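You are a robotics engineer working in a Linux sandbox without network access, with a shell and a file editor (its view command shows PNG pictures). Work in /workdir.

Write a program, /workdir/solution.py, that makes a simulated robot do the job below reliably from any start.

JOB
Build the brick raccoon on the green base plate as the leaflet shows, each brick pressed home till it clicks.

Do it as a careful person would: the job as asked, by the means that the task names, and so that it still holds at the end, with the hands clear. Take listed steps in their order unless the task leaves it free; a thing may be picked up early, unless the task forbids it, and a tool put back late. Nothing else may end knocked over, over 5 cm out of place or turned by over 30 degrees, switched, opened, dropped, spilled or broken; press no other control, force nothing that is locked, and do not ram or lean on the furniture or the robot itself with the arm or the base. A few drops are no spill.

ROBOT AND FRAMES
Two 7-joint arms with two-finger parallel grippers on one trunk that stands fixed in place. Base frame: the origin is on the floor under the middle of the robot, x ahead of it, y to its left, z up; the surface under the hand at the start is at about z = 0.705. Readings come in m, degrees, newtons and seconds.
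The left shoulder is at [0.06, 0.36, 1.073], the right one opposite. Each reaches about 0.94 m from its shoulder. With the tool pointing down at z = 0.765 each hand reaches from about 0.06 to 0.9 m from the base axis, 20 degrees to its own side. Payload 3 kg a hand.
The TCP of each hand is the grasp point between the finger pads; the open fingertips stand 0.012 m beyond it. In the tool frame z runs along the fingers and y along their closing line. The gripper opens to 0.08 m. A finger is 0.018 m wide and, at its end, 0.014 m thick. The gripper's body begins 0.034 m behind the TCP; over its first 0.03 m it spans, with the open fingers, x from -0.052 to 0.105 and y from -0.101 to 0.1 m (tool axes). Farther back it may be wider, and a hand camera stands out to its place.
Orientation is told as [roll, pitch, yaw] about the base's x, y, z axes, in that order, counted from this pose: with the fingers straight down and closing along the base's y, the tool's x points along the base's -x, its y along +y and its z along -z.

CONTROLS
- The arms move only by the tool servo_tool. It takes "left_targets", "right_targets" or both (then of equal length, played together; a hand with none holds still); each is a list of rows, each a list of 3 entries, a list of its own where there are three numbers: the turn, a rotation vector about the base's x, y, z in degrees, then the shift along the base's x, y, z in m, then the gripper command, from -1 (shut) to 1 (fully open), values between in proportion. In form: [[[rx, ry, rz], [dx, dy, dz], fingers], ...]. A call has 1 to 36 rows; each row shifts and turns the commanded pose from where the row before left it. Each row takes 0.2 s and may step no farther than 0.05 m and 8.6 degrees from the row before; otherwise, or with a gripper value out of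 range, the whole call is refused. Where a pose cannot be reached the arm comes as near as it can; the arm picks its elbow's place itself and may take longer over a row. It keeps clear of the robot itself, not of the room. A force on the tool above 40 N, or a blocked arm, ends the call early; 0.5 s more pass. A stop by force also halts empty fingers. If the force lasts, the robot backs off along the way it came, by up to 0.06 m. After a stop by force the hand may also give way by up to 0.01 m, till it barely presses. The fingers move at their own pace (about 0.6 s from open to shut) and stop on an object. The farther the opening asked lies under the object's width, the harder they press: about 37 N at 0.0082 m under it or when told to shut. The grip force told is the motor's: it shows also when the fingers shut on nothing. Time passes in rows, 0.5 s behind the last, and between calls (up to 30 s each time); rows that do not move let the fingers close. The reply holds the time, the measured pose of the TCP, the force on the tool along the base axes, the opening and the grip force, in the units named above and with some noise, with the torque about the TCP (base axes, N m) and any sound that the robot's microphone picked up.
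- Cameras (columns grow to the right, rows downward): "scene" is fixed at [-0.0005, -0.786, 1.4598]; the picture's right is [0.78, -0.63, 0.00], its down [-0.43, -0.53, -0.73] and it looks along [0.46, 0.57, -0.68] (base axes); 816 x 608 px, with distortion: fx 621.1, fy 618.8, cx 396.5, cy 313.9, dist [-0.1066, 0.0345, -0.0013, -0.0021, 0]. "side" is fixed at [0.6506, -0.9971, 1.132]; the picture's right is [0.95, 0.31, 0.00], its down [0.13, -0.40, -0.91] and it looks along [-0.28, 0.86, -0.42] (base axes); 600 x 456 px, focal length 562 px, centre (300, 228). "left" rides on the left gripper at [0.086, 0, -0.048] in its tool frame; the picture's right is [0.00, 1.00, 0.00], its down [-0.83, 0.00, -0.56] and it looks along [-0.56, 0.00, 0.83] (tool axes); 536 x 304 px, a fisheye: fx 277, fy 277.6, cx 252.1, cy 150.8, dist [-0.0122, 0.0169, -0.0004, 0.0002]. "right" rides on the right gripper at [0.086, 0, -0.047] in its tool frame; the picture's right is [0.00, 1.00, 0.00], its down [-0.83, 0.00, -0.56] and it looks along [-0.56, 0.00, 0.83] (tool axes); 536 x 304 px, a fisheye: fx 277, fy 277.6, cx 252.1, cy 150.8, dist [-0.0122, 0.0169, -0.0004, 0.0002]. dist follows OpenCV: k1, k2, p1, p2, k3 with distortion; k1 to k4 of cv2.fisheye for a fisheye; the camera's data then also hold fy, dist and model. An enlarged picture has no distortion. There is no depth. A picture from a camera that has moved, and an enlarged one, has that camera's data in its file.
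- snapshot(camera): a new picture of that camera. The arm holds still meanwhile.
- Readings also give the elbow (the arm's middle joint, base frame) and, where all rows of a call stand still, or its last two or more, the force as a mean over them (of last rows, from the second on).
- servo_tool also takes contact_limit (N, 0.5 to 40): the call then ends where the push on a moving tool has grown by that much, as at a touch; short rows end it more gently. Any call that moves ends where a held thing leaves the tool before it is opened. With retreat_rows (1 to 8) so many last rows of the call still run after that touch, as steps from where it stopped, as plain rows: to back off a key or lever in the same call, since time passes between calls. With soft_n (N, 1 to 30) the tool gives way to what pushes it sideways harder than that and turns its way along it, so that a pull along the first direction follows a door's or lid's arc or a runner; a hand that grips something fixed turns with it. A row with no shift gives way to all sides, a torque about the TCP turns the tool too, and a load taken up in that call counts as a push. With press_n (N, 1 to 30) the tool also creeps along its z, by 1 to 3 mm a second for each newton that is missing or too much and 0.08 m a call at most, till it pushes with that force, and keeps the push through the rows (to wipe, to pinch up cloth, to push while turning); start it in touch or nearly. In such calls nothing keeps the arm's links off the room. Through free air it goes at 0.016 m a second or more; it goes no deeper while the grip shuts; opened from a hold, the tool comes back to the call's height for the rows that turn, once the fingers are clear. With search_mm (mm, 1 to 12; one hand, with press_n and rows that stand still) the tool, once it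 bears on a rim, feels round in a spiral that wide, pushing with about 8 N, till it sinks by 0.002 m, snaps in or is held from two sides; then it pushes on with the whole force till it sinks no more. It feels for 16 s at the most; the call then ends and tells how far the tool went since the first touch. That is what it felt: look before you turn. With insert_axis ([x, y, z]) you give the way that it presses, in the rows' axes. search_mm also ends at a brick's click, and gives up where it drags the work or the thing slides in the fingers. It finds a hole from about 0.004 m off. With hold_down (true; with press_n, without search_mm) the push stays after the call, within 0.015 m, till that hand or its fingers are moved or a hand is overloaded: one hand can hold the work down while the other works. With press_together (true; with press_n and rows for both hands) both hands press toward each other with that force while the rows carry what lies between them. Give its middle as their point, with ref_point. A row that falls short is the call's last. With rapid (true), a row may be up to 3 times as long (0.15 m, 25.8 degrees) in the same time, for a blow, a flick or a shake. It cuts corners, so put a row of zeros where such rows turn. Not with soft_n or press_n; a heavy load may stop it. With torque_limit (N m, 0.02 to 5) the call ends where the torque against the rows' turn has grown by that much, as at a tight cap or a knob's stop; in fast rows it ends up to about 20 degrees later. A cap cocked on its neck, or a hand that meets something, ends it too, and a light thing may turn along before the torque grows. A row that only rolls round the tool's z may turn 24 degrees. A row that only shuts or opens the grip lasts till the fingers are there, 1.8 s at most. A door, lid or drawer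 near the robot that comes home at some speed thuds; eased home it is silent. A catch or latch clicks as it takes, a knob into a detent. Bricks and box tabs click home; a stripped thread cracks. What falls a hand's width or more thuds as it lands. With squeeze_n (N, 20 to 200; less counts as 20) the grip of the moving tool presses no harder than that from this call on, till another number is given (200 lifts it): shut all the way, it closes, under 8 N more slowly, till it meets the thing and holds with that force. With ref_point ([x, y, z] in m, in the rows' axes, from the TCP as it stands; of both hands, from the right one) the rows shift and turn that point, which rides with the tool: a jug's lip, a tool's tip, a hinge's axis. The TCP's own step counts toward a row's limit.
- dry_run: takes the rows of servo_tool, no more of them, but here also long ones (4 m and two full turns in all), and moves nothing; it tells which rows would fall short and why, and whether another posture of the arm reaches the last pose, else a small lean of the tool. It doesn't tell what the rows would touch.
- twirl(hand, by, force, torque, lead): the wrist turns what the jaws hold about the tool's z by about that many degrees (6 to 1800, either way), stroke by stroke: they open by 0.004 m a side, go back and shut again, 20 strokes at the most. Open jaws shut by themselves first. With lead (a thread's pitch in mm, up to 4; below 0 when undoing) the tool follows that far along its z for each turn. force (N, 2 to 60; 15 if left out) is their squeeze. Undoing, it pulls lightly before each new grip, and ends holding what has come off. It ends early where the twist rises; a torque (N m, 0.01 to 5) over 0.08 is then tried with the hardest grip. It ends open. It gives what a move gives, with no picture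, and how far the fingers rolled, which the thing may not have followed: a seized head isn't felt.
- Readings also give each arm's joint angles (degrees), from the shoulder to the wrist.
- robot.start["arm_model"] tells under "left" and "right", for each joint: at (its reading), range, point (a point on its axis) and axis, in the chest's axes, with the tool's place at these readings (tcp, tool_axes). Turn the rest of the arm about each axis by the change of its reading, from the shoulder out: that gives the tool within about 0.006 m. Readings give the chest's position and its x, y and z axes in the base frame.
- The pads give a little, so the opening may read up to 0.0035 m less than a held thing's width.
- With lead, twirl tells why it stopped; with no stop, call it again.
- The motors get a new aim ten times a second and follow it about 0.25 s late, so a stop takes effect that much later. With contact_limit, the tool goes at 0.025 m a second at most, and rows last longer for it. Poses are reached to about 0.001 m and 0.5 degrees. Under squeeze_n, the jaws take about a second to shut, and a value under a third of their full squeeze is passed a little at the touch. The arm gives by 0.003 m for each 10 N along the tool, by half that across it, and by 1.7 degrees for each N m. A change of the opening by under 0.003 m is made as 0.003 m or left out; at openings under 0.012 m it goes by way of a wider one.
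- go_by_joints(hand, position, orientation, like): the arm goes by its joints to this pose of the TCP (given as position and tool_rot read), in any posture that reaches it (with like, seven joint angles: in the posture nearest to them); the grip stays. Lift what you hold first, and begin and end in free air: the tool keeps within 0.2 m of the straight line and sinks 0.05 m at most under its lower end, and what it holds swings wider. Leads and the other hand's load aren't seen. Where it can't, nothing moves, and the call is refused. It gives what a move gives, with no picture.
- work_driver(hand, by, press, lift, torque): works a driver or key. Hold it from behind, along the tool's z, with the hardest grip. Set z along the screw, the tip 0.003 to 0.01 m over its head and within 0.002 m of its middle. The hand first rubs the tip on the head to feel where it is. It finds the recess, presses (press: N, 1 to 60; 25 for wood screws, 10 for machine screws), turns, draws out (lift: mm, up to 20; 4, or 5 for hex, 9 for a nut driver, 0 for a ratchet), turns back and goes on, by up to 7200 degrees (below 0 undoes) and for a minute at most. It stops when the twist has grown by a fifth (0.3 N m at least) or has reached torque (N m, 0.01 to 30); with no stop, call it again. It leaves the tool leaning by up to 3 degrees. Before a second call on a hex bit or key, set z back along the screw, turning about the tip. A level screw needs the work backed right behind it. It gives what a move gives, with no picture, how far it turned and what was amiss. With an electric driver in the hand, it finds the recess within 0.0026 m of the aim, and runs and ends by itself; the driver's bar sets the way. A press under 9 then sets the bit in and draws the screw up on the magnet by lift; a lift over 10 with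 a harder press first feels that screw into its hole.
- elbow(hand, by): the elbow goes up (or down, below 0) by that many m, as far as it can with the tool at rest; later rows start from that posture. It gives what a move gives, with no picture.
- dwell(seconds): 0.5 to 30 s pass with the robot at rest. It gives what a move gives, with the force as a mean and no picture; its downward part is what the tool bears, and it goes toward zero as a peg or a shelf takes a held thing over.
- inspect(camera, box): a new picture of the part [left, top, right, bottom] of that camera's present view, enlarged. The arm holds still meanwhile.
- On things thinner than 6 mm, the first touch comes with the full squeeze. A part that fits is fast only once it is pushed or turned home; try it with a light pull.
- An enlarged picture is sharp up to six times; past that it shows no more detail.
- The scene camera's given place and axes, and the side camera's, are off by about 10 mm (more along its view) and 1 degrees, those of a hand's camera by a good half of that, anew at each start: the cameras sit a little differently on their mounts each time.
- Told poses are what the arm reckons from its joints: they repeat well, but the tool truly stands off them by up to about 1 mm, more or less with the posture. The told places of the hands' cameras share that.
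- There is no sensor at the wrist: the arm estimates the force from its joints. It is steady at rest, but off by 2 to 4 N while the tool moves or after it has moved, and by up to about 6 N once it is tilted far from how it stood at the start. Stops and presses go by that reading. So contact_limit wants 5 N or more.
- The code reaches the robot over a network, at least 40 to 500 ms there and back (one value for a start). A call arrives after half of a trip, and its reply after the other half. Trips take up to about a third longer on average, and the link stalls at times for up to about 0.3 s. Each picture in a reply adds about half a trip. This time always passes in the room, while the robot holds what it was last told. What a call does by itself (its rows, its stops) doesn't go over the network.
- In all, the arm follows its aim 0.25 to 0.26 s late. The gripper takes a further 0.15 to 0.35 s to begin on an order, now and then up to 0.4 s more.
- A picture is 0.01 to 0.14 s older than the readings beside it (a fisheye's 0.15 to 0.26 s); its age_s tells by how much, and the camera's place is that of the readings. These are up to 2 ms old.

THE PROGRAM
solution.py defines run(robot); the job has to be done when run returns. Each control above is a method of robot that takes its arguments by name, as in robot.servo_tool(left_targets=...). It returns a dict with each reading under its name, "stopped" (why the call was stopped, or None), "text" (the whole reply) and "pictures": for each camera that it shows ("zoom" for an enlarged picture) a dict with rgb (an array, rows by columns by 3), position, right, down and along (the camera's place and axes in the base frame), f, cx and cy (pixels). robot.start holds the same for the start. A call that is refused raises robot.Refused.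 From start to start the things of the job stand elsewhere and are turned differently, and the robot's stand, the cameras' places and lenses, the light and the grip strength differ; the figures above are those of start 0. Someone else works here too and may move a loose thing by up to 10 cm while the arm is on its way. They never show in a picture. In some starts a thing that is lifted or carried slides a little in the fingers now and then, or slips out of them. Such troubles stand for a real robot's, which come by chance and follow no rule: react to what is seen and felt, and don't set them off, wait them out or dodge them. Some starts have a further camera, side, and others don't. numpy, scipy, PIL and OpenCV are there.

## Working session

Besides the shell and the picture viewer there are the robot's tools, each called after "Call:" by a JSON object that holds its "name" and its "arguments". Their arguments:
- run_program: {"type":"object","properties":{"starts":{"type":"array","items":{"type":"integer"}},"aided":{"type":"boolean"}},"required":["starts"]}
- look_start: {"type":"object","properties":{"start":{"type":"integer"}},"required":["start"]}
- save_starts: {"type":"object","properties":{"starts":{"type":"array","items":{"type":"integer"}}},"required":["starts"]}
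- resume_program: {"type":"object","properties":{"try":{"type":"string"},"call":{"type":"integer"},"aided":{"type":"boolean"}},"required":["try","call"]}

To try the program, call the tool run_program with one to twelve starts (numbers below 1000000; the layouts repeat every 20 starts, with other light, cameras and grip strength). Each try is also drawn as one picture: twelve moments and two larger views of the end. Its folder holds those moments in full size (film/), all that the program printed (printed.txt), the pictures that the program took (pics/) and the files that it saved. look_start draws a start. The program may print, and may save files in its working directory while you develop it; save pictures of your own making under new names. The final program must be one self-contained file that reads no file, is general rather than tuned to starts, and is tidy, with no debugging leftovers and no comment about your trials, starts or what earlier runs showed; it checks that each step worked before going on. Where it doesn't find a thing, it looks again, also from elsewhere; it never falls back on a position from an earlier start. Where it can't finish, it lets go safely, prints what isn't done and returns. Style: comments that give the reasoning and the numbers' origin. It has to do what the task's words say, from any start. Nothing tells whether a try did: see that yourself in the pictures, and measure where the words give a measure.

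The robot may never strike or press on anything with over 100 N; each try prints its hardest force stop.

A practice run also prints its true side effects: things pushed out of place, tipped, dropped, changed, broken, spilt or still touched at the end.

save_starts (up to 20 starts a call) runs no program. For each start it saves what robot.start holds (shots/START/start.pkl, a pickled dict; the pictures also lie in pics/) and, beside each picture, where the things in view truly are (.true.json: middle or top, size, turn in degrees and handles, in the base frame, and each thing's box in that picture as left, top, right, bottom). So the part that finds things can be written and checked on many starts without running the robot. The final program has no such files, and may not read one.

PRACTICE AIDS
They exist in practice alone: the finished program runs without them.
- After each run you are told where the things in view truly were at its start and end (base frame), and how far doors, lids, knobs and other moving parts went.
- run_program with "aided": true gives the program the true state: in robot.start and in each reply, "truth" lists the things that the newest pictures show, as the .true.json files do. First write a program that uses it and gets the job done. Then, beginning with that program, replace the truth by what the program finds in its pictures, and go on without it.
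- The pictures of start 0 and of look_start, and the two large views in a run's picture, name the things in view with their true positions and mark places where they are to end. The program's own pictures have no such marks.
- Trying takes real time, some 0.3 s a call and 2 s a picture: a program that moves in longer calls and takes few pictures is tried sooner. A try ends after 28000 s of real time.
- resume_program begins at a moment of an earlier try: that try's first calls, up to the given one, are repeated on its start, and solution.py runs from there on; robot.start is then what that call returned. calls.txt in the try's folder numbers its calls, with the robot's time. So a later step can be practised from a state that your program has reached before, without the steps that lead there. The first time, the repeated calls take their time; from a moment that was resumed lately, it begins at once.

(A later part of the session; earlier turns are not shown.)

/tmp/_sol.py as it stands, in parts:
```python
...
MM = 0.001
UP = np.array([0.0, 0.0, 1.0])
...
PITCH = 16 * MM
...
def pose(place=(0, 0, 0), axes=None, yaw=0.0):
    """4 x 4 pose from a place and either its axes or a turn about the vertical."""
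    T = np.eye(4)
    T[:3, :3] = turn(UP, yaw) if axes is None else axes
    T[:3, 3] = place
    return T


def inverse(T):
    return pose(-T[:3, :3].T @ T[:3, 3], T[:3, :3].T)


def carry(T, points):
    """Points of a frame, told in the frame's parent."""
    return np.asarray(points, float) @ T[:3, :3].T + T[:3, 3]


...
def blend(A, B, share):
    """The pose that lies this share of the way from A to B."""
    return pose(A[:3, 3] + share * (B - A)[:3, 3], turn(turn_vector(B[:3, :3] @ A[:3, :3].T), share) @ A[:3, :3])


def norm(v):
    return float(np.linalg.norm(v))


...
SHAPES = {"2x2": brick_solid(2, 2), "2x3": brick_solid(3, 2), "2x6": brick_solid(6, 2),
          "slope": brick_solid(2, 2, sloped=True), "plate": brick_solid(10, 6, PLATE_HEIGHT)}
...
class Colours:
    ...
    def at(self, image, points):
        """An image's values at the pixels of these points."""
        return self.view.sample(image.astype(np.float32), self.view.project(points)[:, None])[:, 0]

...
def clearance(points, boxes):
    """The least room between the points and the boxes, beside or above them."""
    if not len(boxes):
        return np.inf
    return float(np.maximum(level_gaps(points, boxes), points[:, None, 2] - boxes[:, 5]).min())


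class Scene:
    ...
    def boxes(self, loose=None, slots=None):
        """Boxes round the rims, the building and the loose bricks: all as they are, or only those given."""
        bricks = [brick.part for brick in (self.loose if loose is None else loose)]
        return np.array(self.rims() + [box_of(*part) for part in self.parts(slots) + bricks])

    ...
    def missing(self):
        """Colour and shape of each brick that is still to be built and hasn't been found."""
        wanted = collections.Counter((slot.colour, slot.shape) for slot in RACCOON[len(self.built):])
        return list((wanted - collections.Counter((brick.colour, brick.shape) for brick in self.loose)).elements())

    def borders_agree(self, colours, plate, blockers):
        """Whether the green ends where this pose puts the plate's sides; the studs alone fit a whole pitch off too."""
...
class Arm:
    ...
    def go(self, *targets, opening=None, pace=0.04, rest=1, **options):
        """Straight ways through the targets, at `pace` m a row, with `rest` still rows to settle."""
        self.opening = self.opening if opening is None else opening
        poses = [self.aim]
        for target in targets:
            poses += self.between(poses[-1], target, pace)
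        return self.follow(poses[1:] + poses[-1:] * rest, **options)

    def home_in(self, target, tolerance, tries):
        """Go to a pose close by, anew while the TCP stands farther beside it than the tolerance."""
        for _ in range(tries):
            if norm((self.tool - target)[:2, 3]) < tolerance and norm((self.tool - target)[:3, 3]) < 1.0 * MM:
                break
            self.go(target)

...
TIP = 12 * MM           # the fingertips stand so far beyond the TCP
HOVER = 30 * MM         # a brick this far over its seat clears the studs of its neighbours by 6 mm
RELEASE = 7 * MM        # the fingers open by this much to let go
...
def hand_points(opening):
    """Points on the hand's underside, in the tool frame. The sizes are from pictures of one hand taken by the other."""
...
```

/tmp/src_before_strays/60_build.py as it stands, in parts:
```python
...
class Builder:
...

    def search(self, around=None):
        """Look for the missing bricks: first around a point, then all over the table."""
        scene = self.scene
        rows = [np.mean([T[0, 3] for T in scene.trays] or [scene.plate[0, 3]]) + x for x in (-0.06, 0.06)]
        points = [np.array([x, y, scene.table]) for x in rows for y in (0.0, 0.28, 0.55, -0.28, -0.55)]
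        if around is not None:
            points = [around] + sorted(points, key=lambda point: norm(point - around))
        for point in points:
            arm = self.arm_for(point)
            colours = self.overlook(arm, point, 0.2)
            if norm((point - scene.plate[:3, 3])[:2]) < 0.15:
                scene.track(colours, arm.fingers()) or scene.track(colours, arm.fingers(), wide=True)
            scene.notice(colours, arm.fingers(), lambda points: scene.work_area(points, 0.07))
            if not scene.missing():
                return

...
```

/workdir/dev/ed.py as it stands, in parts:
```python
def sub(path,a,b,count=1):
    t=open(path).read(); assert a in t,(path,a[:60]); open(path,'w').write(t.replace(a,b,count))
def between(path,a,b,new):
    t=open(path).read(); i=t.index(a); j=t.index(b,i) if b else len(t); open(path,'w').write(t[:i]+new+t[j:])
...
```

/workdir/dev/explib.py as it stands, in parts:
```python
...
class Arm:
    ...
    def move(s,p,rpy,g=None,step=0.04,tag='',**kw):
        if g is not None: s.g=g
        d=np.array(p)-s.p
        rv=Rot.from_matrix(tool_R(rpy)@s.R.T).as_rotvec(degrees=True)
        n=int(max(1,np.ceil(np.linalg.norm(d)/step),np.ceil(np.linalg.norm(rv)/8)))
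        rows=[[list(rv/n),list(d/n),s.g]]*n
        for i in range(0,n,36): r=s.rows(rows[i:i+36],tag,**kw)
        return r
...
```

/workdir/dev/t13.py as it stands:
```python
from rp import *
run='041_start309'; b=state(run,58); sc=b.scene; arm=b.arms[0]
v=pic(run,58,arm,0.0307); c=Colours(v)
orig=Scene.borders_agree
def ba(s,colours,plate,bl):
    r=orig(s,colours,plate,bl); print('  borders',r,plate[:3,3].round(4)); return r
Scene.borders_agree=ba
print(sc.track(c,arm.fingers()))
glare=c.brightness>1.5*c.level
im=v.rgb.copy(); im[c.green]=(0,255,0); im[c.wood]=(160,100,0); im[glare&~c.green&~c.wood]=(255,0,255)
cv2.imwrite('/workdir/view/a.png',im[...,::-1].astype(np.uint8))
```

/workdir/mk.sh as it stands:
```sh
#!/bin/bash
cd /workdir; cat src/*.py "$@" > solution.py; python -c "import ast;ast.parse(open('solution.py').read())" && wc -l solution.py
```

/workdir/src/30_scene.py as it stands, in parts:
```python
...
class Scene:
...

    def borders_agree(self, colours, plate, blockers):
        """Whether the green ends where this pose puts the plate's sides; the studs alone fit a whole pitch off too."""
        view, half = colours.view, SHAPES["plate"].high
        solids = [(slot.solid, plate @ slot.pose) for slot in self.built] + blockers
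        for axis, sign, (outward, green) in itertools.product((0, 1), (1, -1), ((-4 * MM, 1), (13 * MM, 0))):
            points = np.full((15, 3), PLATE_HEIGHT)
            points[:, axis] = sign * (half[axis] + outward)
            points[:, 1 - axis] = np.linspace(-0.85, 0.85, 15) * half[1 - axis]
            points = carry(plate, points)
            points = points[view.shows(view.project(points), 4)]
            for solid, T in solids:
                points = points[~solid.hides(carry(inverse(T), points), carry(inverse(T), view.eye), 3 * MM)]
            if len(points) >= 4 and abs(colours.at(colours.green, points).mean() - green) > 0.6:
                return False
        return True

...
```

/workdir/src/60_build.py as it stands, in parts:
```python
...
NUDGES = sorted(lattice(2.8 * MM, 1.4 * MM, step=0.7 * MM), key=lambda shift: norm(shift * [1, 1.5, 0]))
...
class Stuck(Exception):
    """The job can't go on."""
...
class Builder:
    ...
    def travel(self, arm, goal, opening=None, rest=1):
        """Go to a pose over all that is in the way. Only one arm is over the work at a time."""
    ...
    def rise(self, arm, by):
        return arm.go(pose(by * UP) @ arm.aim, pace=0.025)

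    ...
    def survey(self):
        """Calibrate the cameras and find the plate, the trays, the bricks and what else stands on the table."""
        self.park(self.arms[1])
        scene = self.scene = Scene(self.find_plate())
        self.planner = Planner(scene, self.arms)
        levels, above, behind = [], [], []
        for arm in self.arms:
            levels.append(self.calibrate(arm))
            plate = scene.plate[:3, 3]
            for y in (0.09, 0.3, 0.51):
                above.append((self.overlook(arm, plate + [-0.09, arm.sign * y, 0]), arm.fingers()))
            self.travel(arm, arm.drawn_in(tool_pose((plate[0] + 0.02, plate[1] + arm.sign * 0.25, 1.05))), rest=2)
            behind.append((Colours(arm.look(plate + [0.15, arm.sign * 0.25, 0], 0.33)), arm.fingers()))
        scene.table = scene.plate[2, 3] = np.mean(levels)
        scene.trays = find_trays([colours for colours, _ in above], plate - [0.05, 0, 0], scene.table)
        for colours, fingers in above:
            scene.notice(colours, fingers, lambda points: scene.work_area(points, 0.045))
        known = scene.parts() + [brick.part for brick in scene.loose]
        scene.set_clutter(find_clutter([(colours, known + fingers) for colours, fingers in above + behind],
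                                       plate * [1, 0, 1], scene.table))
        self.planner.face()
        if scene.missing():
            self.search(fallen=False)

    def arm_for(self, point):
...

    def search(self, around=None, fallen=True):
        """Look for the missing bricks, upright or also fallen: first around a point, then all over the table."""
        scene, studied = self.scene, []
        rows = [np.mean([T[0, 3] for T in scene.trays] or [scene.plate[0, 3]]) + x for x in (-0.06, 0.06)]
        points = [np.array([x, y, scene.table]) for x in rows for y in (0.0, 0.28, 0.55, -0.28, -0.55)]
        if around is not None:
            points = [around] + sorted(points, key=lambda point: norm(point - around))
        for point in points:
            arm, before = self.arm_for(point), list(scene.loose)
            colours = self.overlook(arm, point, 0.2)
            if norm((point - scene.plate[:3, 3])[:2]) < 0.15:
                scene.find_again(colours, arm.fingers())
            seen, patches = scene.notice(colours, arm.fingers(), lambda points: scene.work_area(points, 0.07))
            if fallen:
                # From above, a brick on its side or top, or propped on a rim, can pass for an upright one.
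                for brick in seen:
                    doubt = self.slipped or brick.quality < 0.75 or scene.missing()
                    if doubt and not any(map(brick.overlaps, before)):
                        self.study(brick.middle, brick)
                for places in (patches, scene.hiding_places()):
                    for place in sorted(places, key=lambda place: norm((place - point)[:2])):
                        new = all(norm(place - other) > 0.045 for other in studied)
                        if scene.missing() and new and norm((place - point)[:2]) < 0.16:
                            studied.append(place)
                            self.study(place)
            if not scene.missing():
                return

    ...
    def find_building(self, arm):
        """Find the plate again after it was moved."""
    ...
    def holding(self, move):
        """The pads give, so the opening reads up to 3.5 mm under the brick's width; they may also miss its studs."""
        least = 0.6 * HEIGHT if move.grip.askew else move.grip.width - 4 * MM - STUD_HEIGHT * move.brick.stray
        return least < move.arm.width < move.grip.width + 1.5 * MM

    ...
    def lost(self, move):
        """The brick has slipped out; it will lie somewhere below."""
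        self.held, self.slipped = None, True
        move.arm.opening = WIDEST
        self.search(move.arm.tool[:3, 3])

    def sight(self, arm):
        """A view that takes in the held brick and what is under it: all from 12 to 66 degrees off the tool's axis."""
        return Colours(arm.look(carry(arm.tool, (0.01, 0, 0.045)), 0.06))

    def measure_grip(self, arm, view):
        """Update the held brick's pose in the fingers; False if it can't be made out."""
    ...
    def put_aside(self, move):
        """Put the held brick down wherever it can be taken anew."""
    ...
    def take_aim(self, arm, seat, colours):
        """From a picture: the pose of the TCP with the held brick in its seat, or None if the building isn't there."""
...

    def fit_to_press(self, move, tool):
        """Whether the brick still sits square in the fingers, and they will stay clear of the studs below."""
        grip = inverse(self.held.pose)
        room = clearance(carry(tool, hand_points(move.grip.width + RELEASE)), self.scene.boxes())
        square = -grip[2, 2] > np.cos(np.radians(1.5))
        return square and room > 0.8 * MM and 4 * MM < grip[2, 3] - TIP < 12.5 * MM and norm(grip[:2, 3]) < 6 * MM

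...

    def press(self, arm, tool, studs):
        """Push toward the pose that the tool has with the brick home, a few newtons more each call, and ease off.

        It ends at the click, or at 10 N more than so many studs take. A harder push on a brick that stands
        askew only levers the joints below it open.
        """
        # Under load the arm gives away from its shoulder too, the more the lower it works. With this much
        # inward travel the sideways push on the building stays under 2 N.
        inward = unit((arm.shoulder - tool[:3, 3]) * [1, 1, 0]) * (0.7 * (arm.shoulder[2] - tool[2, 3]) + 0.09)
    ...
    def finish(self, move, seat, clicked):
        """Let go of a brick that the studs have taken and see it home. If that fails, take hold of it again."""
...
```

```bash
cd /workdir && python - <<'E'
import sys; sys.path.insert(0,'dev')
from ed import *
between(S,'    def borders_agree','            points = np.full((15, 3)','''    def borders_agree(self, colours, plate, blockers):
        """Whether the plate ends where this pose puts its sides; the studs alone fit a whole pitch off too.

        Just inside there must be no wood (green may be lost in a lamp's glare), and just outside no green.
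        """
        view, half = colours.view, SHAPES["plate"].high
        solids = [(slot.solid, plate @ slot.pose) for slot in self.built] + blockers
        strips = (-4 * MM, colours.wood), (13 * MM, colours.green)
        for axis, sign, (outward, wrong) in itertools.product((0, 1), (1, -1), strips):
''')
sub(S,"abs(colours.at(colours.green, points).mean() - green) > 0.6","colours.at(wrong, points).mean() > 0.6")
sub(B,'''        if scene.missing():
            self.search(fallen=False)
''','''        if scene.missing():
            self.scan(None, fallen=False)
''')
sub(B,'''    def search(self, around=None, fallen=True):
        """Look for the missing bricks, upright or also fallen: first around a point, then all over the table."""
''','''    def search(self, around=None):
        """Look for the missing bricks. Unless one has slipped, they most likely stand upright somewhere else."""
        if not self.slipped:
            self.scan(around, fallen=False)
        if self.slipped or self.scene.missing():
            self.scan(around, fallen=True)

    def scan(self, around, fallen):
        """Look the table over, beginning round a point, till no brick is missing; for fallen ones too if so told."""
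''')
between(B,'    def fit_to_press','    def press(self','''    def fit_to_press(self, move, seat):
        """Whether the brick still sits square in the fingers, and they will stay clear of the studs below."""
        grip = inverse(self.held.pose)
        hand = carry(self.scene.plate @ seat @ grip, hand_points(move.grip.width + RELEASE))
        square = -grip[2, 2] > np.cos(np.radians(1.5))
        central = 4 * MM < grip[2, 3] - TIP < 12.5 * MM and norm(grip[:2, 3]) < 6 * MM
        return square and central and clearance(hand, self.scene.boxes()) > 0.8 * MM

    def place(self, move):
        """Bring the held brick to its slot and press it home. False if it has to be fetched anew.

        Each round begins with a picture: first from HOVER over the seat, then (low) from just over the studs.
        """
        arm, slot, scene = move.arm, move.slot, self.scene
        seat = inverse(scene.plate) @ move.goal
        away = sum(np.sign(slot.pose[0, 3] - other.pose[0, 3]) for other in scene.built
                   if other.step == slot.step and abs(other.pose[0, 3] - slot.pose[0, 3]) < 2.5 * PITCH)
        low, missed, unclear, dazzled = False, [], 0, 0
        for _ in range(30):
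            if not low:
                self.travel(arm, pose(HOVER * UP) @ scene.plate @ seat @ inverse(self.held.pose))
            if not self.holding(move):
                self.lost(move)
                return False
            colours = self.sight(arm)
            unclear = 0 if self.measure_grip(arm, colours.view) else unclear + 1
            tool = self.take_aim(arm, seat, colours)
            hanging = bool(missed) and self.hanging
            if not hanging and (unclear > 1 or not self.fit_to_press(move, seat)):
                self.put_aside(move)
                return False
            # If the building keeps being lost from here though it hasn't moved, its last known place has to do.
            if tool is None and dazzled > 1:
                tool = scene.plate @ seat @ inverse(self.held.pose)
            if tool is None or not hanging and norm((tool - arm.tool)[:2, 3]) > 5 * MM:
                before = scene.plate
                if low:
                    self.rise(arm, HOVER)
                elif tool is None:
                    self.find_building(arm)
                unmoved = tool is None and norm((scene.plate - before)[:3, 3]) < 3 * MM
                low, dazzled = False, dazzled + 1 if unmoved else 0
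                continue
            # On the way down the brick keeps 1.2 mm off a neighbour, so as not to land on its edge.
            beside = pose(1.2 * MM * away * scene.plate[:3, 0]) @ tool
            if not low:
                low = arm.go(pose((HOVER - 3 * MM) * UP) @ beside, pose(7 * MM * UP) @ beside, contact_limit=8)
                continue
            if hanging:
                # The studs had taken the brick after all, so it goes straight down from here.
                tool = pose(np.append(arm.tool[:2, 3], tool[2, 3]), arm.tool[:3, :3])
                push = self.press(arm, tool, len(slot.seats))._replace(taken=True)
            else:
                tool = blend(tool, beside, 0.15)
                untried = (shift for shift in NUDGES if all(norm(shift - miss) > 0.45 * MM for miss in missed))
                nudge = next(untried, NUDGES[0])
                arm.home_in(pose(5.5 * MM * UP) @ tool @ pose(nudge), 0.3 * MM, 4)
                push = self.press(arm, tool @ pose(nudge), len(slot.seats))
            if push.taken and self.finish(move, seat, push.clicked):
                return True
            missed.append(carry(inverse(tool), push.touch) * [1, 1, 0])
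            arm.go(pose(7 * MM * UP) @ beside)
        raise Stuck(f"could not seat {slot}")

''')
E
sed -n '/def take_aim/,/def fit_to_press/p' src/60_build.py; cd dev; python t13.py
```

```text
    def take_aim(self, arm, seat, colours):
        """From a picture: the pose of the TCP with the held brick in its seat, or None if the building isn't there."""
        scene = self.scene
        fit = scene.track(colours, self.in_the_way(arm))
        if not fit:
            return None
        self.hanging = fit.pose[2, 3] > scene.table + 2.3 * MM
        # Brick and building are fitted in one picture, so most of the camera's error drops out between them.
        plate = scene.plate.copy()
        plate[2, 3] = scene.table if self.hanging else np.clip(fit.pose[2, 3], scene.table - MM, scene.table + MM)
        plate[:2, 3] = (carry(fit.pose, seat[:3, 3]) - plate[:3, :3] @ seat[:3, 3])[:2]
        return plate @ seat @ inverse(self.held.pose)

    def fit_to_press(self, move, seat):
  borders True [0.6787 0.0824 0.7045]
<dv.Fit object at 0x7fa3338a0830>
```

```bash
cd /workdir && ./mk.sh dev/dbg.py && awk 'length>120{print FILENAME":"FNR}' src/*.py
```

```text
2358 solution.py
```

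Call:
{"name": "run_program", "arguments": {"starts": [310,311,312,313,314,315,316,317,318,319]}}

```text
start 310: the program ran to its end; ended at 923 s after 564 calls; force stops 0; side effects: none; picture: runs/042_start310/film.png
truly, at the start (base frame, m): green base plate middle [0.659, 0.022, 0.71], turned 153.0 degrees; black two-by-three brick middle [0.64, -0.253, 0.722], turned -91.0 degrees; black two-by-three brick middle [0.618, -0.379, 0.722], turned 5.0 degrees; grey two-by-two brick middle [0.579, 0.271, 0.722], turned 87.0 degrees; grey two-by-six brick middle [0.511, -0.213, 0.722], turned 89.0 degrees; black two-by-two brick middle [0.426, 0.331, 0.717], turned -90.0 degrees; grey two-by-two brick middle [0.566, 0.486, 0.717], turned 2.0 degrees; white two-by-two brick middle [0.52, -0.063, 0.717], turned -42.0 degrees; grey two-by-two brick middle [0.642, -0.32, 0.722], turned -159.0 degrees; grey two-by-two brick middle [0.641, -0.178, 0.722], turned -94.0 degrees; grey two-by-two sloped brick middle [0.479, 0.523, 0.717], turned -45.0 degrees; white two-by-two brick middle [0.435, 0.14, 0.717], turned 50.0 degrees; grey two-by-two sloped brick middle [0.543, -0.378, 0.722], turned -84.0 degrees; black two-by-two sloped brick middle [0.573, -0.309, 0.722], turned 94.0 degrees; white two-by-six brick middle [0.641, 0.241, 0.722], turned -89.0 degrees; black two-by-two brick middle [0.509, -0.301, 0.722], turned -100.0 degrees
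truly, at the end (base frame, m): green base plate middle [0.672, 0.025, 0.71], turned 155.0 degrees; black two-by-three brick middle [0.661, 0.039, 0.723], turned -115.0 degrees; black two-by-three brick middle [0.719, 0.011, 0.723], turned -115.0 degrees; grey two-by-two brick middle [0.615, 0.052, 0.762], turned 155.0 degrees; grey two-by-six brick middle [0.687, 0.018, 0.839], turned 155.0 degrees; black two-by-two brick middle [0.615, 0.052, 0.742], turned -115.0 degrees; grey two-by-two brick middle [0.658, 0.032, 0.762], turned -25.0 degrees; white two-by-two brick middle [0.687, 0.018, 0.762], turned 65.0 degrees; grey two-by-two brick middle [0.687, 0.018, 0.819], turned -25.0 degrees; grey two-by-two brick middle [0.716, 0.004, 0.762], turned -25.0 degrees; grey two-by-two sloped brick middle [0.716, 0.004, 0.781], turned -25.0 degrees; white two-by-two brick middle [0.687, 0.018, 0.781], turned 154.0 degrees; grey two-by-two sloped brick middle [0.658, 0.032, 0.781], turned 155.0 degrees; black two-by-two sloped brick middle [0.716, 0.005, 0.858], turned 154.0 degrees; white two-by-six brick middle [0.687, 0.018, 0.8], turned -25.0 degrees; black two-by-two brick middle [0.716, 0.004, 0.819], turned -25.0 degrees
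The raccoon is built; all its bricks have clicked.

start 311: the program ran to its end; ended at 1003 s after 597 calls; force stops 0; side effects: none; picture: runs/042_start311/film.png
truly, at the start (base frame, m): green base plate middle [0.709, 0.011, 0.71], turned -148.0 degrees; black two-by-three brick middle [0.69, -0.253, 0.722], turned -91.0 degrees; black two-by-three brick middle [0.549, -0.193, 0.722], turned -85.0 degrees; grey two-by-two brick middle [0.629, 0.271, 0.722], turned 87.0 degrees; grey two-by-six brick middle [0.502, -0.022, 0.717], turned -80.0 degrees; black two-by-two brick middle [0.697, 0.334, 0.722], turned -91.0 degrees; grey two-by-two brick middle [0.545, 0.457, 0.717], turned -4.0 degrees; white two-by-two brick middle [0.686, -0.412, 0.722], turned -138.0 degrees; grey two-by-two brick middle [0.56, -0.411, 0.722], turned 140.0 degrees; grey two-by-two brick middle [0.583, -0.048, 0.717], turned 7.0 degrees; grey two-by-two sloped brick middle [0.681, 0.466, 0.717], turned -156.0 degrees; white two-by-two brick middle [0.482, 0.358, 0.717], turned -40.0 degrees; grey two-by-two sloped brick middle [0.484, -0.356, 0.717], turned -161.0 degrees; black two-by-two sloped brick middle [0.623, -0.309, 0.722], turned 94.0 degrees; white two-by-six brick middle [0.691, 0.241, 0.722], turned -89.0 degrees; black two-by-two brick middle [0.565, -0.474, 0.717], turned 14.0 degrees
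truly, at the end (base frame, m): green base plate middle [0.721, 0.005, 0.71], turned -150.0 degrees; black two-by-three brick middle [0.683, -0.026, 0.723], turned -60.0 degrees; black two-by-three brick middle [0.738, 0.006, 0.723], turned -60.0 degrees; grey two-by-two brick middle [0.735, 0.013, 0.762], turned 30.0 degrees; grey two-by-six brick middle [0.707, -0.003, 0.742], turned -150.0 degrees; black two-by-two brick middle [0.776, 0.037, 0.742], turned -60.0 degrees; grey two-by-two brick middle [0.776, 0.037, 0.762], turned -60.0 degrees; white two-by-two brick middle [0.707, -0.003, 0.762], turned -150.0 degrees; grey two-by-two brick middle [0.707, -0.003, 0.819], turned 120.0 degrees; grey two-by-two brick middle [0.776, 0.037, 0.723], turned 30.0 degrees; grey two-by-two sloped brick middle [0.735, 0.013, 0.781], turned 30.0 degrees; white two-by-two brick middle [0.707, -0.003, 0.781], turned -60.0 degrees; grey two-by-two sloped brick middle [0.679, -0.019, 0.781], turned -150.0 degrees; black two-by-two sloped brick middle [0.679, -0.019, 0.858], turned 30.0 degrees; white two-by-six brick middle [0.707, -0.003, 0.8], turned -150.0 degrees; black two-by-two brick middle [0.735, 0.013, 0.819], turned -60.0 degrees
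The raccoon is built; all its bricks have clicked.

start 312: the program ran to its end; ended at 1006 s after 502 calls; force stops 0; side effects: none; picture: runs/042_start312/film.png
truly, at the start (base frame, m): green base plate middle [0.658, 0.077, 0.71], turned 28.0 degrees; black two-by-three brick middle [0.64, -0.203, 0.722], turned -91.0 degrees; black two-by-three brick middle [0.676, -0.272, 0.722], turned -121.0 degrees; grey two-by-two brick middle [0.579, 0.321, 0.722], turned 87.0 degrees; grey two-by-six brick middle [0.531, -0.146, 0.722], turned -176.0 degrees; black two-by-two brick middle [0.529, 0.282, 0.722], turned -84.0 degrees; grey two-by-two brick middle [0.653, 0.582, 0.717], turned 13.0 degrees; white two-by-two brick middle [0.514, -0.472, 0.717], turned 139.0 degrees; grey two-by-two brick middle [0.664, -0.347, 0.722], turned 175.0 degrees; grey two-by-two brick middle [0.641, -0.128, 0.722], turned -94.0 degrees; grey two-by-two sloped brick middle [0.524, 0.417, 0.722], turned 177.0 degrees; white two-by-two brick middle [0.577, 0.26, 0.722], turned 89.0 degrees; grey two-by-two sloped brick middle [0.571, -0.349, 0.722], turned -127.0 degrees; black two-by-two sloped brick middle [0.573, -0.259, 0.722], turned 94.0 degrees; white two-by-six brick middle [0.642, 0.291, 0.722], turned -89.0 degrees; black two-by-two brick middle [0.529, -0.06, 0.717], turned -173.0 degrees
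truly, at the end (base frame, m): green base plate middle [0.662, 0.075, 0.71], turned 28.0 degrees; black two-by-three brick middle [0.701, 0.104, 0.723], turned -62.0 degrees; black two-by-three brick middle [0.644, 0.074, 0.723], turned -62.0 degrees; grey two-by-two brick middle [0.648, 0.067, 0.761], turned -152.0 degrees; grey two-by-six brick middle [0.676, 0.082, 0.838], turned -152.0 degrees; black two-by-two brick middle [0.704, 0.097, 0.819], turned -62.0 degrees; grey two-by-two brick middle [0.606, 0.045, 0.762], turned -152.0 degrees; white two-by-two brick middle [0.676, 0.082, 0.781], turned 118.0 degrees; grey two-by-two brick middle [0.676, 0.082, 0.819], turned 118.0 degrees; grey two-by-two brick middle [0.605, 0.045, 0.723], turned -152.0 degrees; grey two-by-two sloped brick middle [0.704, 0.097, 0.781], turned 28.0 degrees; white two-by-two brick middle [0.676, 0.082, 0.762], turned -62.0 degrees; grey two-by-two sloped brick middle [0.648, 0.067, 0.781], turned -152.0 degrees; black two-by-two sloped brick middle [0.704, 0.097, 0.858], turned -152.0 degrees; white two-by-six brick middle [0.676, 0.082, 0.8], turned 28.0 degrees; black two-by-two brick middle [0.605, 0.045, 0.742], turned 118.0 degrees
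The raccoon is built; all its bricks have clicked.

start 313: the program ran to its end; ended at 983 s after 556 calls; force stops 0; side effects: none; picture: runs/042_start313/film.png
truly, at the start (base frame, m): green base plate middle [0.638, -0.093, 0.71], turned -27.0 degrees; black two-by-three brick middle [0.64, -0.303, 0.722], turned -91.0 degrees; black two-by-three brick middle [0.649, -0.382, 0.722], turned -148.0 degrees; grey two-by-two brick middle [0.587, 0.272, 0.722], turned 8.0 degrees; grey two-by-six brick middle [0.437, -0.172, 0.717], turned -99.0 degrees; black two-by-two brick middle [0.616, 0.497, 0.717], turned 126.0 degrees; grey two-by-two brick middle [0.515, 0.436, 0.717], turned 16.0 degrees; white two-by-two brick middle [0.535, -0.515, 0.717], turned 135.0 degrees; grey two-by-two brick middle [0.493, -0.015, 0.717], turned 136.0 degrees; grey two-by-two brick middle [0.497, -0.128, 0.717], turned -103.0 degrees; grey two-by-two sloped brick middle [0.432, 0.37, 0.717], turned -133.0 degrees; white two-by-two brick middle [0.52, 0.359, 0.722], turned -64.0 degrees; grey two-by-two sloped brick middle [0.541, -0.215, 0.722], turned 23.0 degrees; black two-by-two sloped brick middle [0.558, -0.355, 0.722], turned 17.0 degrees; white two-by-six brick middle [0.642, 0.191, 0.722], turned -89.0 degrees; black two-by-two brick middle [0.625, -0.221, 0.722], turned 19.0 degrees
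truly, at the end (base frame, m): green base plate middle [0.641, -0.095, 0.71], turned -25.0 degrees; black two-by-three brick middle [0.687, -0.109, 0.723], turned -115.0 degrees; black two-by-three brick middle [0.63, -0.081, 0.723], turned -115.0 degrees; grey two-by-two brick middle [0.583, -0.068, 0.762], turned -26.0 degrees; grey two-by-six brick middle [0.655, -0.102, 0.838], turned -25.0 degrees; black two-by-two brick middle [0.626, -0.088, 0.819], turned 65.0 degrees; grey two-by-two brick middle [0.626, -0.088, 0.761], turned -25.0 degrees; white two-by-two brick middle [0.655, -0.102, 0.781], turned -115.0 degrees; grey two-by-two brick middle [0.684, -0.116, 0.762], turned 65.0 degrees; grey two-by-two brick middle [0.583, -0.068, 0.723], turned 64.0 degrees; grey two-by-two sloped brick middle [0.626, -0.088, 0.781], turned 155.0 degrees; white two-by-two brick middle [0.655, -0.102, 0.762], turned -115.0 degrees; grey two-by-two sloped brick middle [0.684, -0.116, 0.781], turned -25.0 degrees; black two-by-two sloped brick middle [0.583, -0.068, 0.781], turned 154.0 degrees; white two-by-six brick middle [0.655, -0.102, 0.8], turned -25.0 degrees; black two-by-two brick middle [0.583, -0.068, 0.742], turned -116.0 degrees
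The raccoon is built; all its bricks have clicked.

start 314: the program ran to its end; ended at 1617 s after 939 calls; force stops 0; side effects: none; picture: runs/042_start314/film.png
truly, at the start (base frame, m): green base plate middle [0.74, -0.028, 0.71], turned 123.0 degrees; black two-by-three brick middle [0.74, -0.303, 0.722], turned -91.0 degrees; black two-by-three brick middle [0.675, -0.446, 0.722], turned -171.0 degrees; grey two-by-two brick middle [0.679, 0.221, 0.722], turned 87.0 degrees; grey two-by-six brick middle [0.593, -0.282, 0.722], turned 69.0 degrees; black two-by-two brick middle [0.602, 0.159, 0.722], turned -116.0 degrees; grey two-by-two brick middle [0.533, 0.288, 0.717], turned 48.0 degrees; white two-by-two brick middle [0.729, -0.551, 0.717], turned -126.0 degrees; grey two-by-two brick middle [0.531, 0.055, 0.717], turned -68.0 degrees; grey two-by-two brick middle [0.612, -0.126, 0.717], turned -47.0 degrees; grey two-by-two sloped brick middle [0.609, 0.463, 0.717], turned 35.0 degrees; white two-by-two brick middle [0.609, 0.24, 0.722], turned -37.0 degrees; grey two-by-two sloped brick middle [0.578, -0.571, 0.717], turned 150.0 degrees; black two-by-two sloped brick middle [0.673, -0.359, 0.722], turned 94.0 degrees; white two-by-six brick middle [0.742, 0.191, 0.722], turned -89.0 degrees; black two-by-two brick middle [0.745, -0.445, 0.722], turned 127.0 degrees
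truly, at the end (base frame, m): green base plate middle [0.746, -0.023, 0.71], turned 125.0 degrees; black two-by-three brick middle [0.748, -0.041, 0.723], turned -145.0 degrees; black two-by-three brick middle [0.712, 0.012, 0.723], turned -145.0 degrees; grey two-by-two brick middle [0.782, -0.076, 0.762], turned -145.0 degrees; grey two-by-six brick middle [0.737, -0.01, 0.838], turned 125.0 degrees; black two-by-two brick middle [0.719, 0.016, 0.819], turned -145.0 degrees; grey two-by-two brick middle [0.737, -0.01, 0.819], turned -55.0 degrees; white two-by-two brick middle [0.737, -0.01, 0.761], turned -145.0 degrees; grey two-by-two brick middle [0.718, 0.016, 0.761], turned -145.0 degrees; grey two-by-two brick middle [0.782, -0.076, 0.723], turned 35.0 degrees; grey two-by-two sloped brick middle [0.719, 0.016, 0.781], turned 125.0 degrees; white two-by-two brick middle [0.737, -0.01, 0.781], turned -55.0 degrees; grey two-by-two sloped brick middle [0.755, -0.036, 0.781], turned -55.0 degrees; black two-by-two sloped brick middle [0.782, -0.076, 0.781], turned -55.0 degrees; white two-by-six brick middle [0.737, -0.01, 0.8], turned -55.0 degrees; black two-by-two brick middle [0.782, -0.076, 0.742], turned -55.0 degrees
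Not finished: a joint has not clicked.

start 315: the program ran to its end; ended at 1004 s after 542 calls; force stops 0; side effects: none; picture: runs/042_start315/film.png
truly, at the start (base frame, m): green base plate middle [0.522, 0.06, 0.71], turned 77.0 degrees; black two-by-three brick middle [0.535, -0.274, 0.722], turned 81.0 degrees; black two-by-three brick middle [0.563, -0.361, 0.722], turned -155.0 degrees; grey two-by-two brick middle [0.479, 0.321, 0.722], turned 87.0 degrees; grey two-by-six brick middle [0.39, 0.076, 0.717], turned 180.0 degrees; black two-by-two brick middle [0.537, 0.569, 0.717], turned -104.0 degrees; grey two-by-two brick middle [0.438, 0.439, 0.722], turned 175.0 degrees; white two-by-two brick middle [0.389, -0.273, 0.722], turned 141.0 degrees; grey two-by-two brick middle [0.394, -0.445, 0.717], turned -98.0 degrees; grey two-by-two brick middle [0.503, -0.125, 0.722], turned -54.0 degrees; grey two-by-two sloped brick middle [0.366, 0.53, 0.717], turned 8.0 degrees; white two-by-two brick middle [0.329, 0.434, 0.717], turned -171.0 degrees; grey two-by-two sloped brick middle [0.496, -0.449, 0.717], turned -42.0 degrees; black two-by-two sloped brick middle [0.473, -0.259, 0.722], turned 94.0 degrees; white two-by-six brick middle [0.542, 0.291, 0.722], turned -89.0 degrees; black two-by-two brick middle [0.444, -0.144, 0.722], turned -121.0 degrees
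truly, at the end (base frame, m): green base plate middle [0.531, 0.057, 0.71], turned 76.0 degrees; black two-by-three brick middle [0.527, 0.009, 0.723], turned 166.0 degrees; black two-by-three brick middle [0.542, 0.071, 0.723], turned -14.0 degrees; grey two-by-two brick middle [0.546, 0.119, 0.723], turned -14.0 degrees; grey two-by-six brick middle [0.527, 0.042, 0.742], turned 76.0 degrees; black two-by-two brick middle [0.546, 0.119, 0.742], turned 76.0 degrees; grey two-by-two brick middle [0.535, 0.073, 0.762], turned 166.0 degrees; white two-by-two brick middle [0.527, 0.042, 0.781], turned 166.0 degrees; grey two-by-two brick middle [0.546, 0.119, 0.762], turned -104.0 degrees; grey two-by-two brick middle [0.527, 0.041, 0.819], turned -14.0 degrees; grey two-by-two sloped brick middle [0.535, 0.073, 0.781], turned 76.0 degrees; white two-by-two brick middle [0.527, 0.042, 0.762], turned 76.0 degrees; grey two-by-two sloped brick middle [0.519, 0.01, 0.781], turned -104.0 degrees; black two-by-two sloped brick middle [0.546, 0.12, 0.781], turned 76.0 degrees; white two-by-six brick middle [0.527, 0.042, 0.8], turned -104.0 degrees; black two-by-two brick middle [0.52, 0.01, 0.819], turned -104.0 degrees
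The raccoon is built; all its bricks have clicked.

start 316: the program ran to its end; ended at 1246 s after 716 calls; force stops 0; side effects: none; picture: runs/042_start316/film.png
truly, at the start (base frame, m): green base plate middle [0.724, 0.123, 0.71], turned 53.0 degrees; black two-by-three brick middle [0.74, -0.153, 0.722], turned -91.0 degrees; black two-by-three brick middle [0.563, -0.006, 0.717], turned -19.0 degrees; grey two-by-two brick middle [0.694, 0.358, 0.722], turned -79.0 degrees; grey two-by-six brick middle [0.567, 0.099, 0.717], turned 141.0 degrees; black two-by-two brick middle [0.722, 0.498, 0.722], turned 115.0 degrees; grey two-by-two brick middle [0.711, 0.589, 0.717], turned -165.0 degrees; white two-by-two brick middle [0.683, -0.381, 0.717], turned -179.0 degrees; grey two-by-two brick middle [0.672, -0.081, 0.722], turned -87.0 degrees; grey two-by-two brick middle [0.607, -0.079, 0.722], turned 98.0 degrees; grey two-by-two sloped brick middle [0.628, 0.587, 0.717], turned -12.0 degrees; white two-by-two brick middle [0.641, 0.306, 0.722], turned 9.0 degrees; grey two-by-two sloped brick middle [0.763, -0.23, 0.722], turned -176.0 degrees; black two-by-two sloped brick middle [0.683, -0.228, 0.722], turned -125.0 degrees; white two-by-six brick middle [0.742, 0.341, 0.722], turned -89.0 degrees; black two-by-two brick middle [0.596, -0.426, 0.717], turned 22.0 degrees
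truly, at the end (base frame, m): green base plate middle [0.735, 0.117, 0.71], turned 51.0 degrees; black two-by-three brick middle [0.751, 0.125, 0.723], turned -39.0 degrees; black two-by-three brick middle [0.711, 0.075, 0.723], turned 141.0 degrees; grey two-by-two brick middle [0.705, 0.08, 0.762], turned 141.0 degrees; grey two-by-six brick middle [0.725, 0.105, 0.742], turned 51.0 degrees; black two-by-two brick middle [0.775, 0.167, 0.742], turned 51.0 degrees; grey two-by-two brick middle [0.745, 0.13, 0.762], turned 51.0 degrees; white two-by-two brick middle [0.725, 0.105, 0.781], turned -129.0 degrees; grey two-by-two brick middle [0.775, 0.167, 0.761], turned -129.0 degrees; grey two-by-two brick middle [0.725, 0.105, 0.819], turned 141.0 degrees; grey two-by-two sloped brick middle [0.705, 0.08, 0.781], turned -129.0 degrees; white two-by-two brick middle [0.725, 0.105, 0.762], turned -129.0 degrees; grey two-by-two sloped brick middle [0.745, 0.13, 0.781], turned 51.0 degrees; black two-by-two sloped brick middle [0.745, 0.13, 0.858], turned -129.0 degrees; white two-by-six brick middle [0.725, 0.105, 0.8], turned -129.0 degrees; black two-by-two brick middle [0.705, 0.08, 0.819], turned 51.0 degrees
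The raccoon is built; all its bricks have clicked.

start 317: the program ran to its end; ended at 810 s after 498 calls; force stops 0; side effects: none; picture: runs/042_start317/film.png
truly, at the start (base frame, m): green base plate middle [0.602, -0.022, 0.71], turned -68.0 degrees; black two-by-three brick middle [0.59, -0.253, 0.722], turned -91.0 degrees; black two-by-three brick middle [0.399, -0.488, 0.717], turned -86.0 degrees; grey two-by-two brick middle [0.529, 0.271, 0.722], turned 87.0 degrees; grey two-by-six brick middle [0.486, -0.179, 0.722], turned 22.0 degrees; black two-by-two brick middle [0.579, 0.517, 0.717], turned -102.0 degrees; grey two-by-two brick middle [0.481, 0.391, 0.722], turned -9.0 degrees; white two-by-two brick middle [0.602, -0.386, 0.722], turned 55.0 degrees; grey two-by-two brick middle [0.401, -0.031, 0.717], turned -160.0 degrees; grey two-by-two brick middle [0.438, 0.049, 0.717], turned -28.0 degrees; grey two-by-two sloped brick middle [0.501, 0.202, 0.722], turned 167.0 degrees; white two-by-two brick middle [0.389, 0.136, 0.717], turned -163.0 degrees; grey two-by-two sloped brick middle [0.481, -0.41, 0.722], turned 115.0 degrees; black two-by-two sloped brick middle [0.517, -0.326, 0.722], turned -29.0 degrees; white two-by-six brick middle [0.592, 0.241, 0.722], turned -89.0 degrees; black two-by-two brick middle [0.478, -0.007, 0.717], turned 169.0 degrees
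truly, at the end (base frame, m): green base plate middle [0.608, -0.019, 0.71], turned -67.0 degrees; black two-by-three brick middle [0.583, 0.023, 0.723], turned -157.0 degrees; black two-by-three brick middle [0.607, -0.036, 0.723], turned -157.0 degrees; grey two-by-two brick middle [0.633, -0.078, 0.761], turned 23.0 degrees; grey two-by-six brick middle [0.603, -0.004, 0.838], turned 113.0 degrees; black two-by-two brick middle [0.615, -0.033, 0.819], turned 113.0 degrees; grey two-by-two brick middle [0.603, -0.004, 0.819], turned -157.0 degrees; white two-by-two brick middle [0.602, -0.004, 0.762], turned 23.0 degrees; grey two-by-two brick middle [0.59, 0.026, 0.761], turned -67.0 degrees; grey two-by-two brick middle [0.633, -0.078, 0.723], turned 23.0 degrees; grey two-by-two sloped brick middle [0.59, 0.026, 0.781], turned 113.0 degrees; white two-by-two brick middle [0.602, -0.004, 0.781], turned 112.0 degrees; grey two-by-two sloped brick middle [0.615, -0.033, 0.781], turned -67.0 degrees; black two-by-two sloped brick middle [0.633, -0.078, 0.781], turned -67.0 degrees; white two-by-six brick middle [0.602, -0.004, 0.8], turned -67.0 degrees; black two-by-two brick middle [0.633, -0.078, 0.742], turned -157.0 degrees
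The raccoon is built; all its bricks have clicked.

start 318: the program ran to its end; ended at 908 s after 544 calls; force stops 0; side effects: none; picture: runs/042_start318/film.png
truly, at the start (base frame, m): green base plate middle [0.697, -0.062, 0.71], turned 28.0 degrees; black two-by-three brick middle [0.69, -0.303, 0.722], turned -91.0 degrees; black two-by-three brick middle [0.679, -0.429, 0.722], turned -179.0 degrees; grey two-by-two brick middle [0.629, 0.221, 0.722], turned 87.0 degrees; grey two-by-six brick middle [0.582, -0.231, 0.722], turned -168.0 degrees; black two-by-two brick middle [0.644, 0.471, 0.717], turned 160.0 degrees; grey two-by-two brick middle [0.602, 0.367, 0.722], turned -171.0 degrees; white two-by-two brick middle [0.48, -0.461, 0.717], turned -54.0 degrees; grey two-by-two brick middle [0.536, -0.002, 0.717], turned 18.0 degrees; grey two-by-two brick middle [0.537, -0.081, 0.717], turned -79.0 degrees; grey two-by-two sloped brick middle [0.563, 0.454, 0.717], turned 118.0 degrees; white two-by-two brick middle [0.579, 0.171, 0.722], turned -18.0 degrees; grey two-by-two sloped brick middle [0.537, -0.402, 0.722], turned -64.0 degrees; black two-by-two sloped brick middle [0.623, -0.359, 0.722], turned 94.0 degrees; white two-by-six brick middle [0.692, 0.191, 0.722], turned -89.0 degrees; black two-by-two brick middle [0.539, -0.142, 0.717], turned -100.0 degrees
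truly, at the end (base frame, m): green base plate middle [0.705, -0.062, 0.71], turned 27.0 degrees; black two-by-three brick middle [0.744, -0.033, 0.723], turned -63.0 degrees; black two-by-three brick middle [0.687, -0.062, 0.723], turned -63.0 degrees; grey two-by-two brick middle [0.648, -0.091, 0.762], turned -153.0 degrees; grey two-by-six brick middle [0.719, -0.054, 0.838], turned -153.0 degrees; black two-by-two brick middle [0.691, -0.069, 0.819], turned -63.0 degrees; grey two-by-two brick middle [0.719, -0.054, 0.819], turned 117.0 degrees; white two-by-two brick middle [0.719, -0.054, 0.781], turned -63.0 degrees; grey two-by-two brick middle [0.748, -0.04, 0.762], turned 27.0 degrees; grey two-by-two brick middle [0.648, -0.091, 0.723], turned -63.0 degrees; grey two-by-two sloped brick middle [0.691, -0.069, 0.781], turned -153.0 degrees; white two-by-two brick middle [0.719, -0.054, 0.762], turned -63.0 degrees; grey two-by-two sloped brick middle [0.748, -0.04, 0.781], turned 27.0 degrees; black two-by-two sloped brick middle [0.748, -0.04, 0.858], turned -153.0 degrees; white two-by-six brick middle [0.719, -0.054, 0.8], turned 27.0 degrees; black two-by-two brick middle [0.648, -0.091, 0.742], turned -153.0 degrees
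The raccoon is built; all its bricks have clicked.

start 319: the program ran to its end; ended at 939 s after 562 calls; force stops 0; side effects: none; picture: runs/042_start319/film.png
truly, at the start (base frame, m): green base plate middle [0.695, 0.045, 0.71], turned -155.0 degrees; black two-by-three brick middle [0.69, -0.253, 0.722], turned -91.0 degrees; black two-by-three brick middle [0.586, -0.187, 0.722], turned 132.0 degrees; grey two-by-two brick middle [0.629, 0.271, 0.722], turned 87.0 degrees; grey two-by-six brick middle [0.695, -0.18, 0.722], turned 154.0 degrees; black two-by-two brick middle [0.528, 0.5, 0.717], turned 32.0 degrees; grey two-by-two brick middle [0.486, 0.346, 0.717], turned 176.0 degrees; white two-by-two brick middle [0.627, -0.371, 0.722], turned 87.0 degrees; grey two-by-two brick middle [0.524, -0.091, 0.717], turned -44.0 degrees; grey two-by-two brick middle [0.541, 0.079, 0.717], turned 162.0 degrees; grey two-by-two sloped brick middle [0.707, 0.542, 0.717], turned 53.0 degrees; white two-by-two brick middle [0.627, 0.21, 0.722], turned 89.0 degrees; grey two-by-two sloped brick middle [0.557, -0.284, 0.722], turned 155.0 degrees; black two-by-two sloped brick middle [0.623, -0.309, 0.722], turned 94.0 degrees; white two-by-six brick middle [0.692, 0.241, 0.722], turned -89.0 degrees; black two-by-two brick middle [0.705, -0.386, 0.722], turned 173.0 degrees
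truly, at the end (base frame, m): green base plate middle [0.703, 0.044, 0.71], turned -155.0 degrees; black two-by-three brick middle [0.663, 0.016, 0.723], turned -65.0 degrees; black two-by-three brick middle [0.721, 0.044, 0.723], turned 115.0 degrees; grey two-by-two brick middle [0.717, 0.051, 0.762], turned 115.0 degrees; grey two-by-six brick middle [0.689, 0.037, 0.838], turned 25.0 degrees; black two-by-two brick middle [0.761, 0.072, 0.742], turned 25.0 degrees; grey two-by-two brick middle [0.689, 0.037, 0.819], turned -155.0 degrees; white two-by-two brick middle [0.689, 0.037, 0.781], turned 25.0 degrees; grey two-by-two brick middle [0.761, 0.072, 0.761], turned 116.0 degrees; grey two-by-two brick middle [0.761, 0.072, 0.723], turned -65.0 degrees; grey two-by-two sloped brick middle [0.66, 0.023, 0.781], turned -154.0 degrees; white two-by-two brick middle [0.689, 0.037, 0.762], turned 115.0 degrees; grey two-by-two sloped brick middle [0.717, 0.051, 0.781], turned 25.0 degrees; black two-by-two sloped brick middle [0.718, 0.051, 0.858], turned -155.0 degrees; white two-by-six brick middle [0.689, 0.037, 0.8], turned -155.0 degrees; black two-by-two brick middle [0.66, 0.023, 0.819], turned 115.0 degrees
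The raccoon is built; all its bricks have clicked.
```

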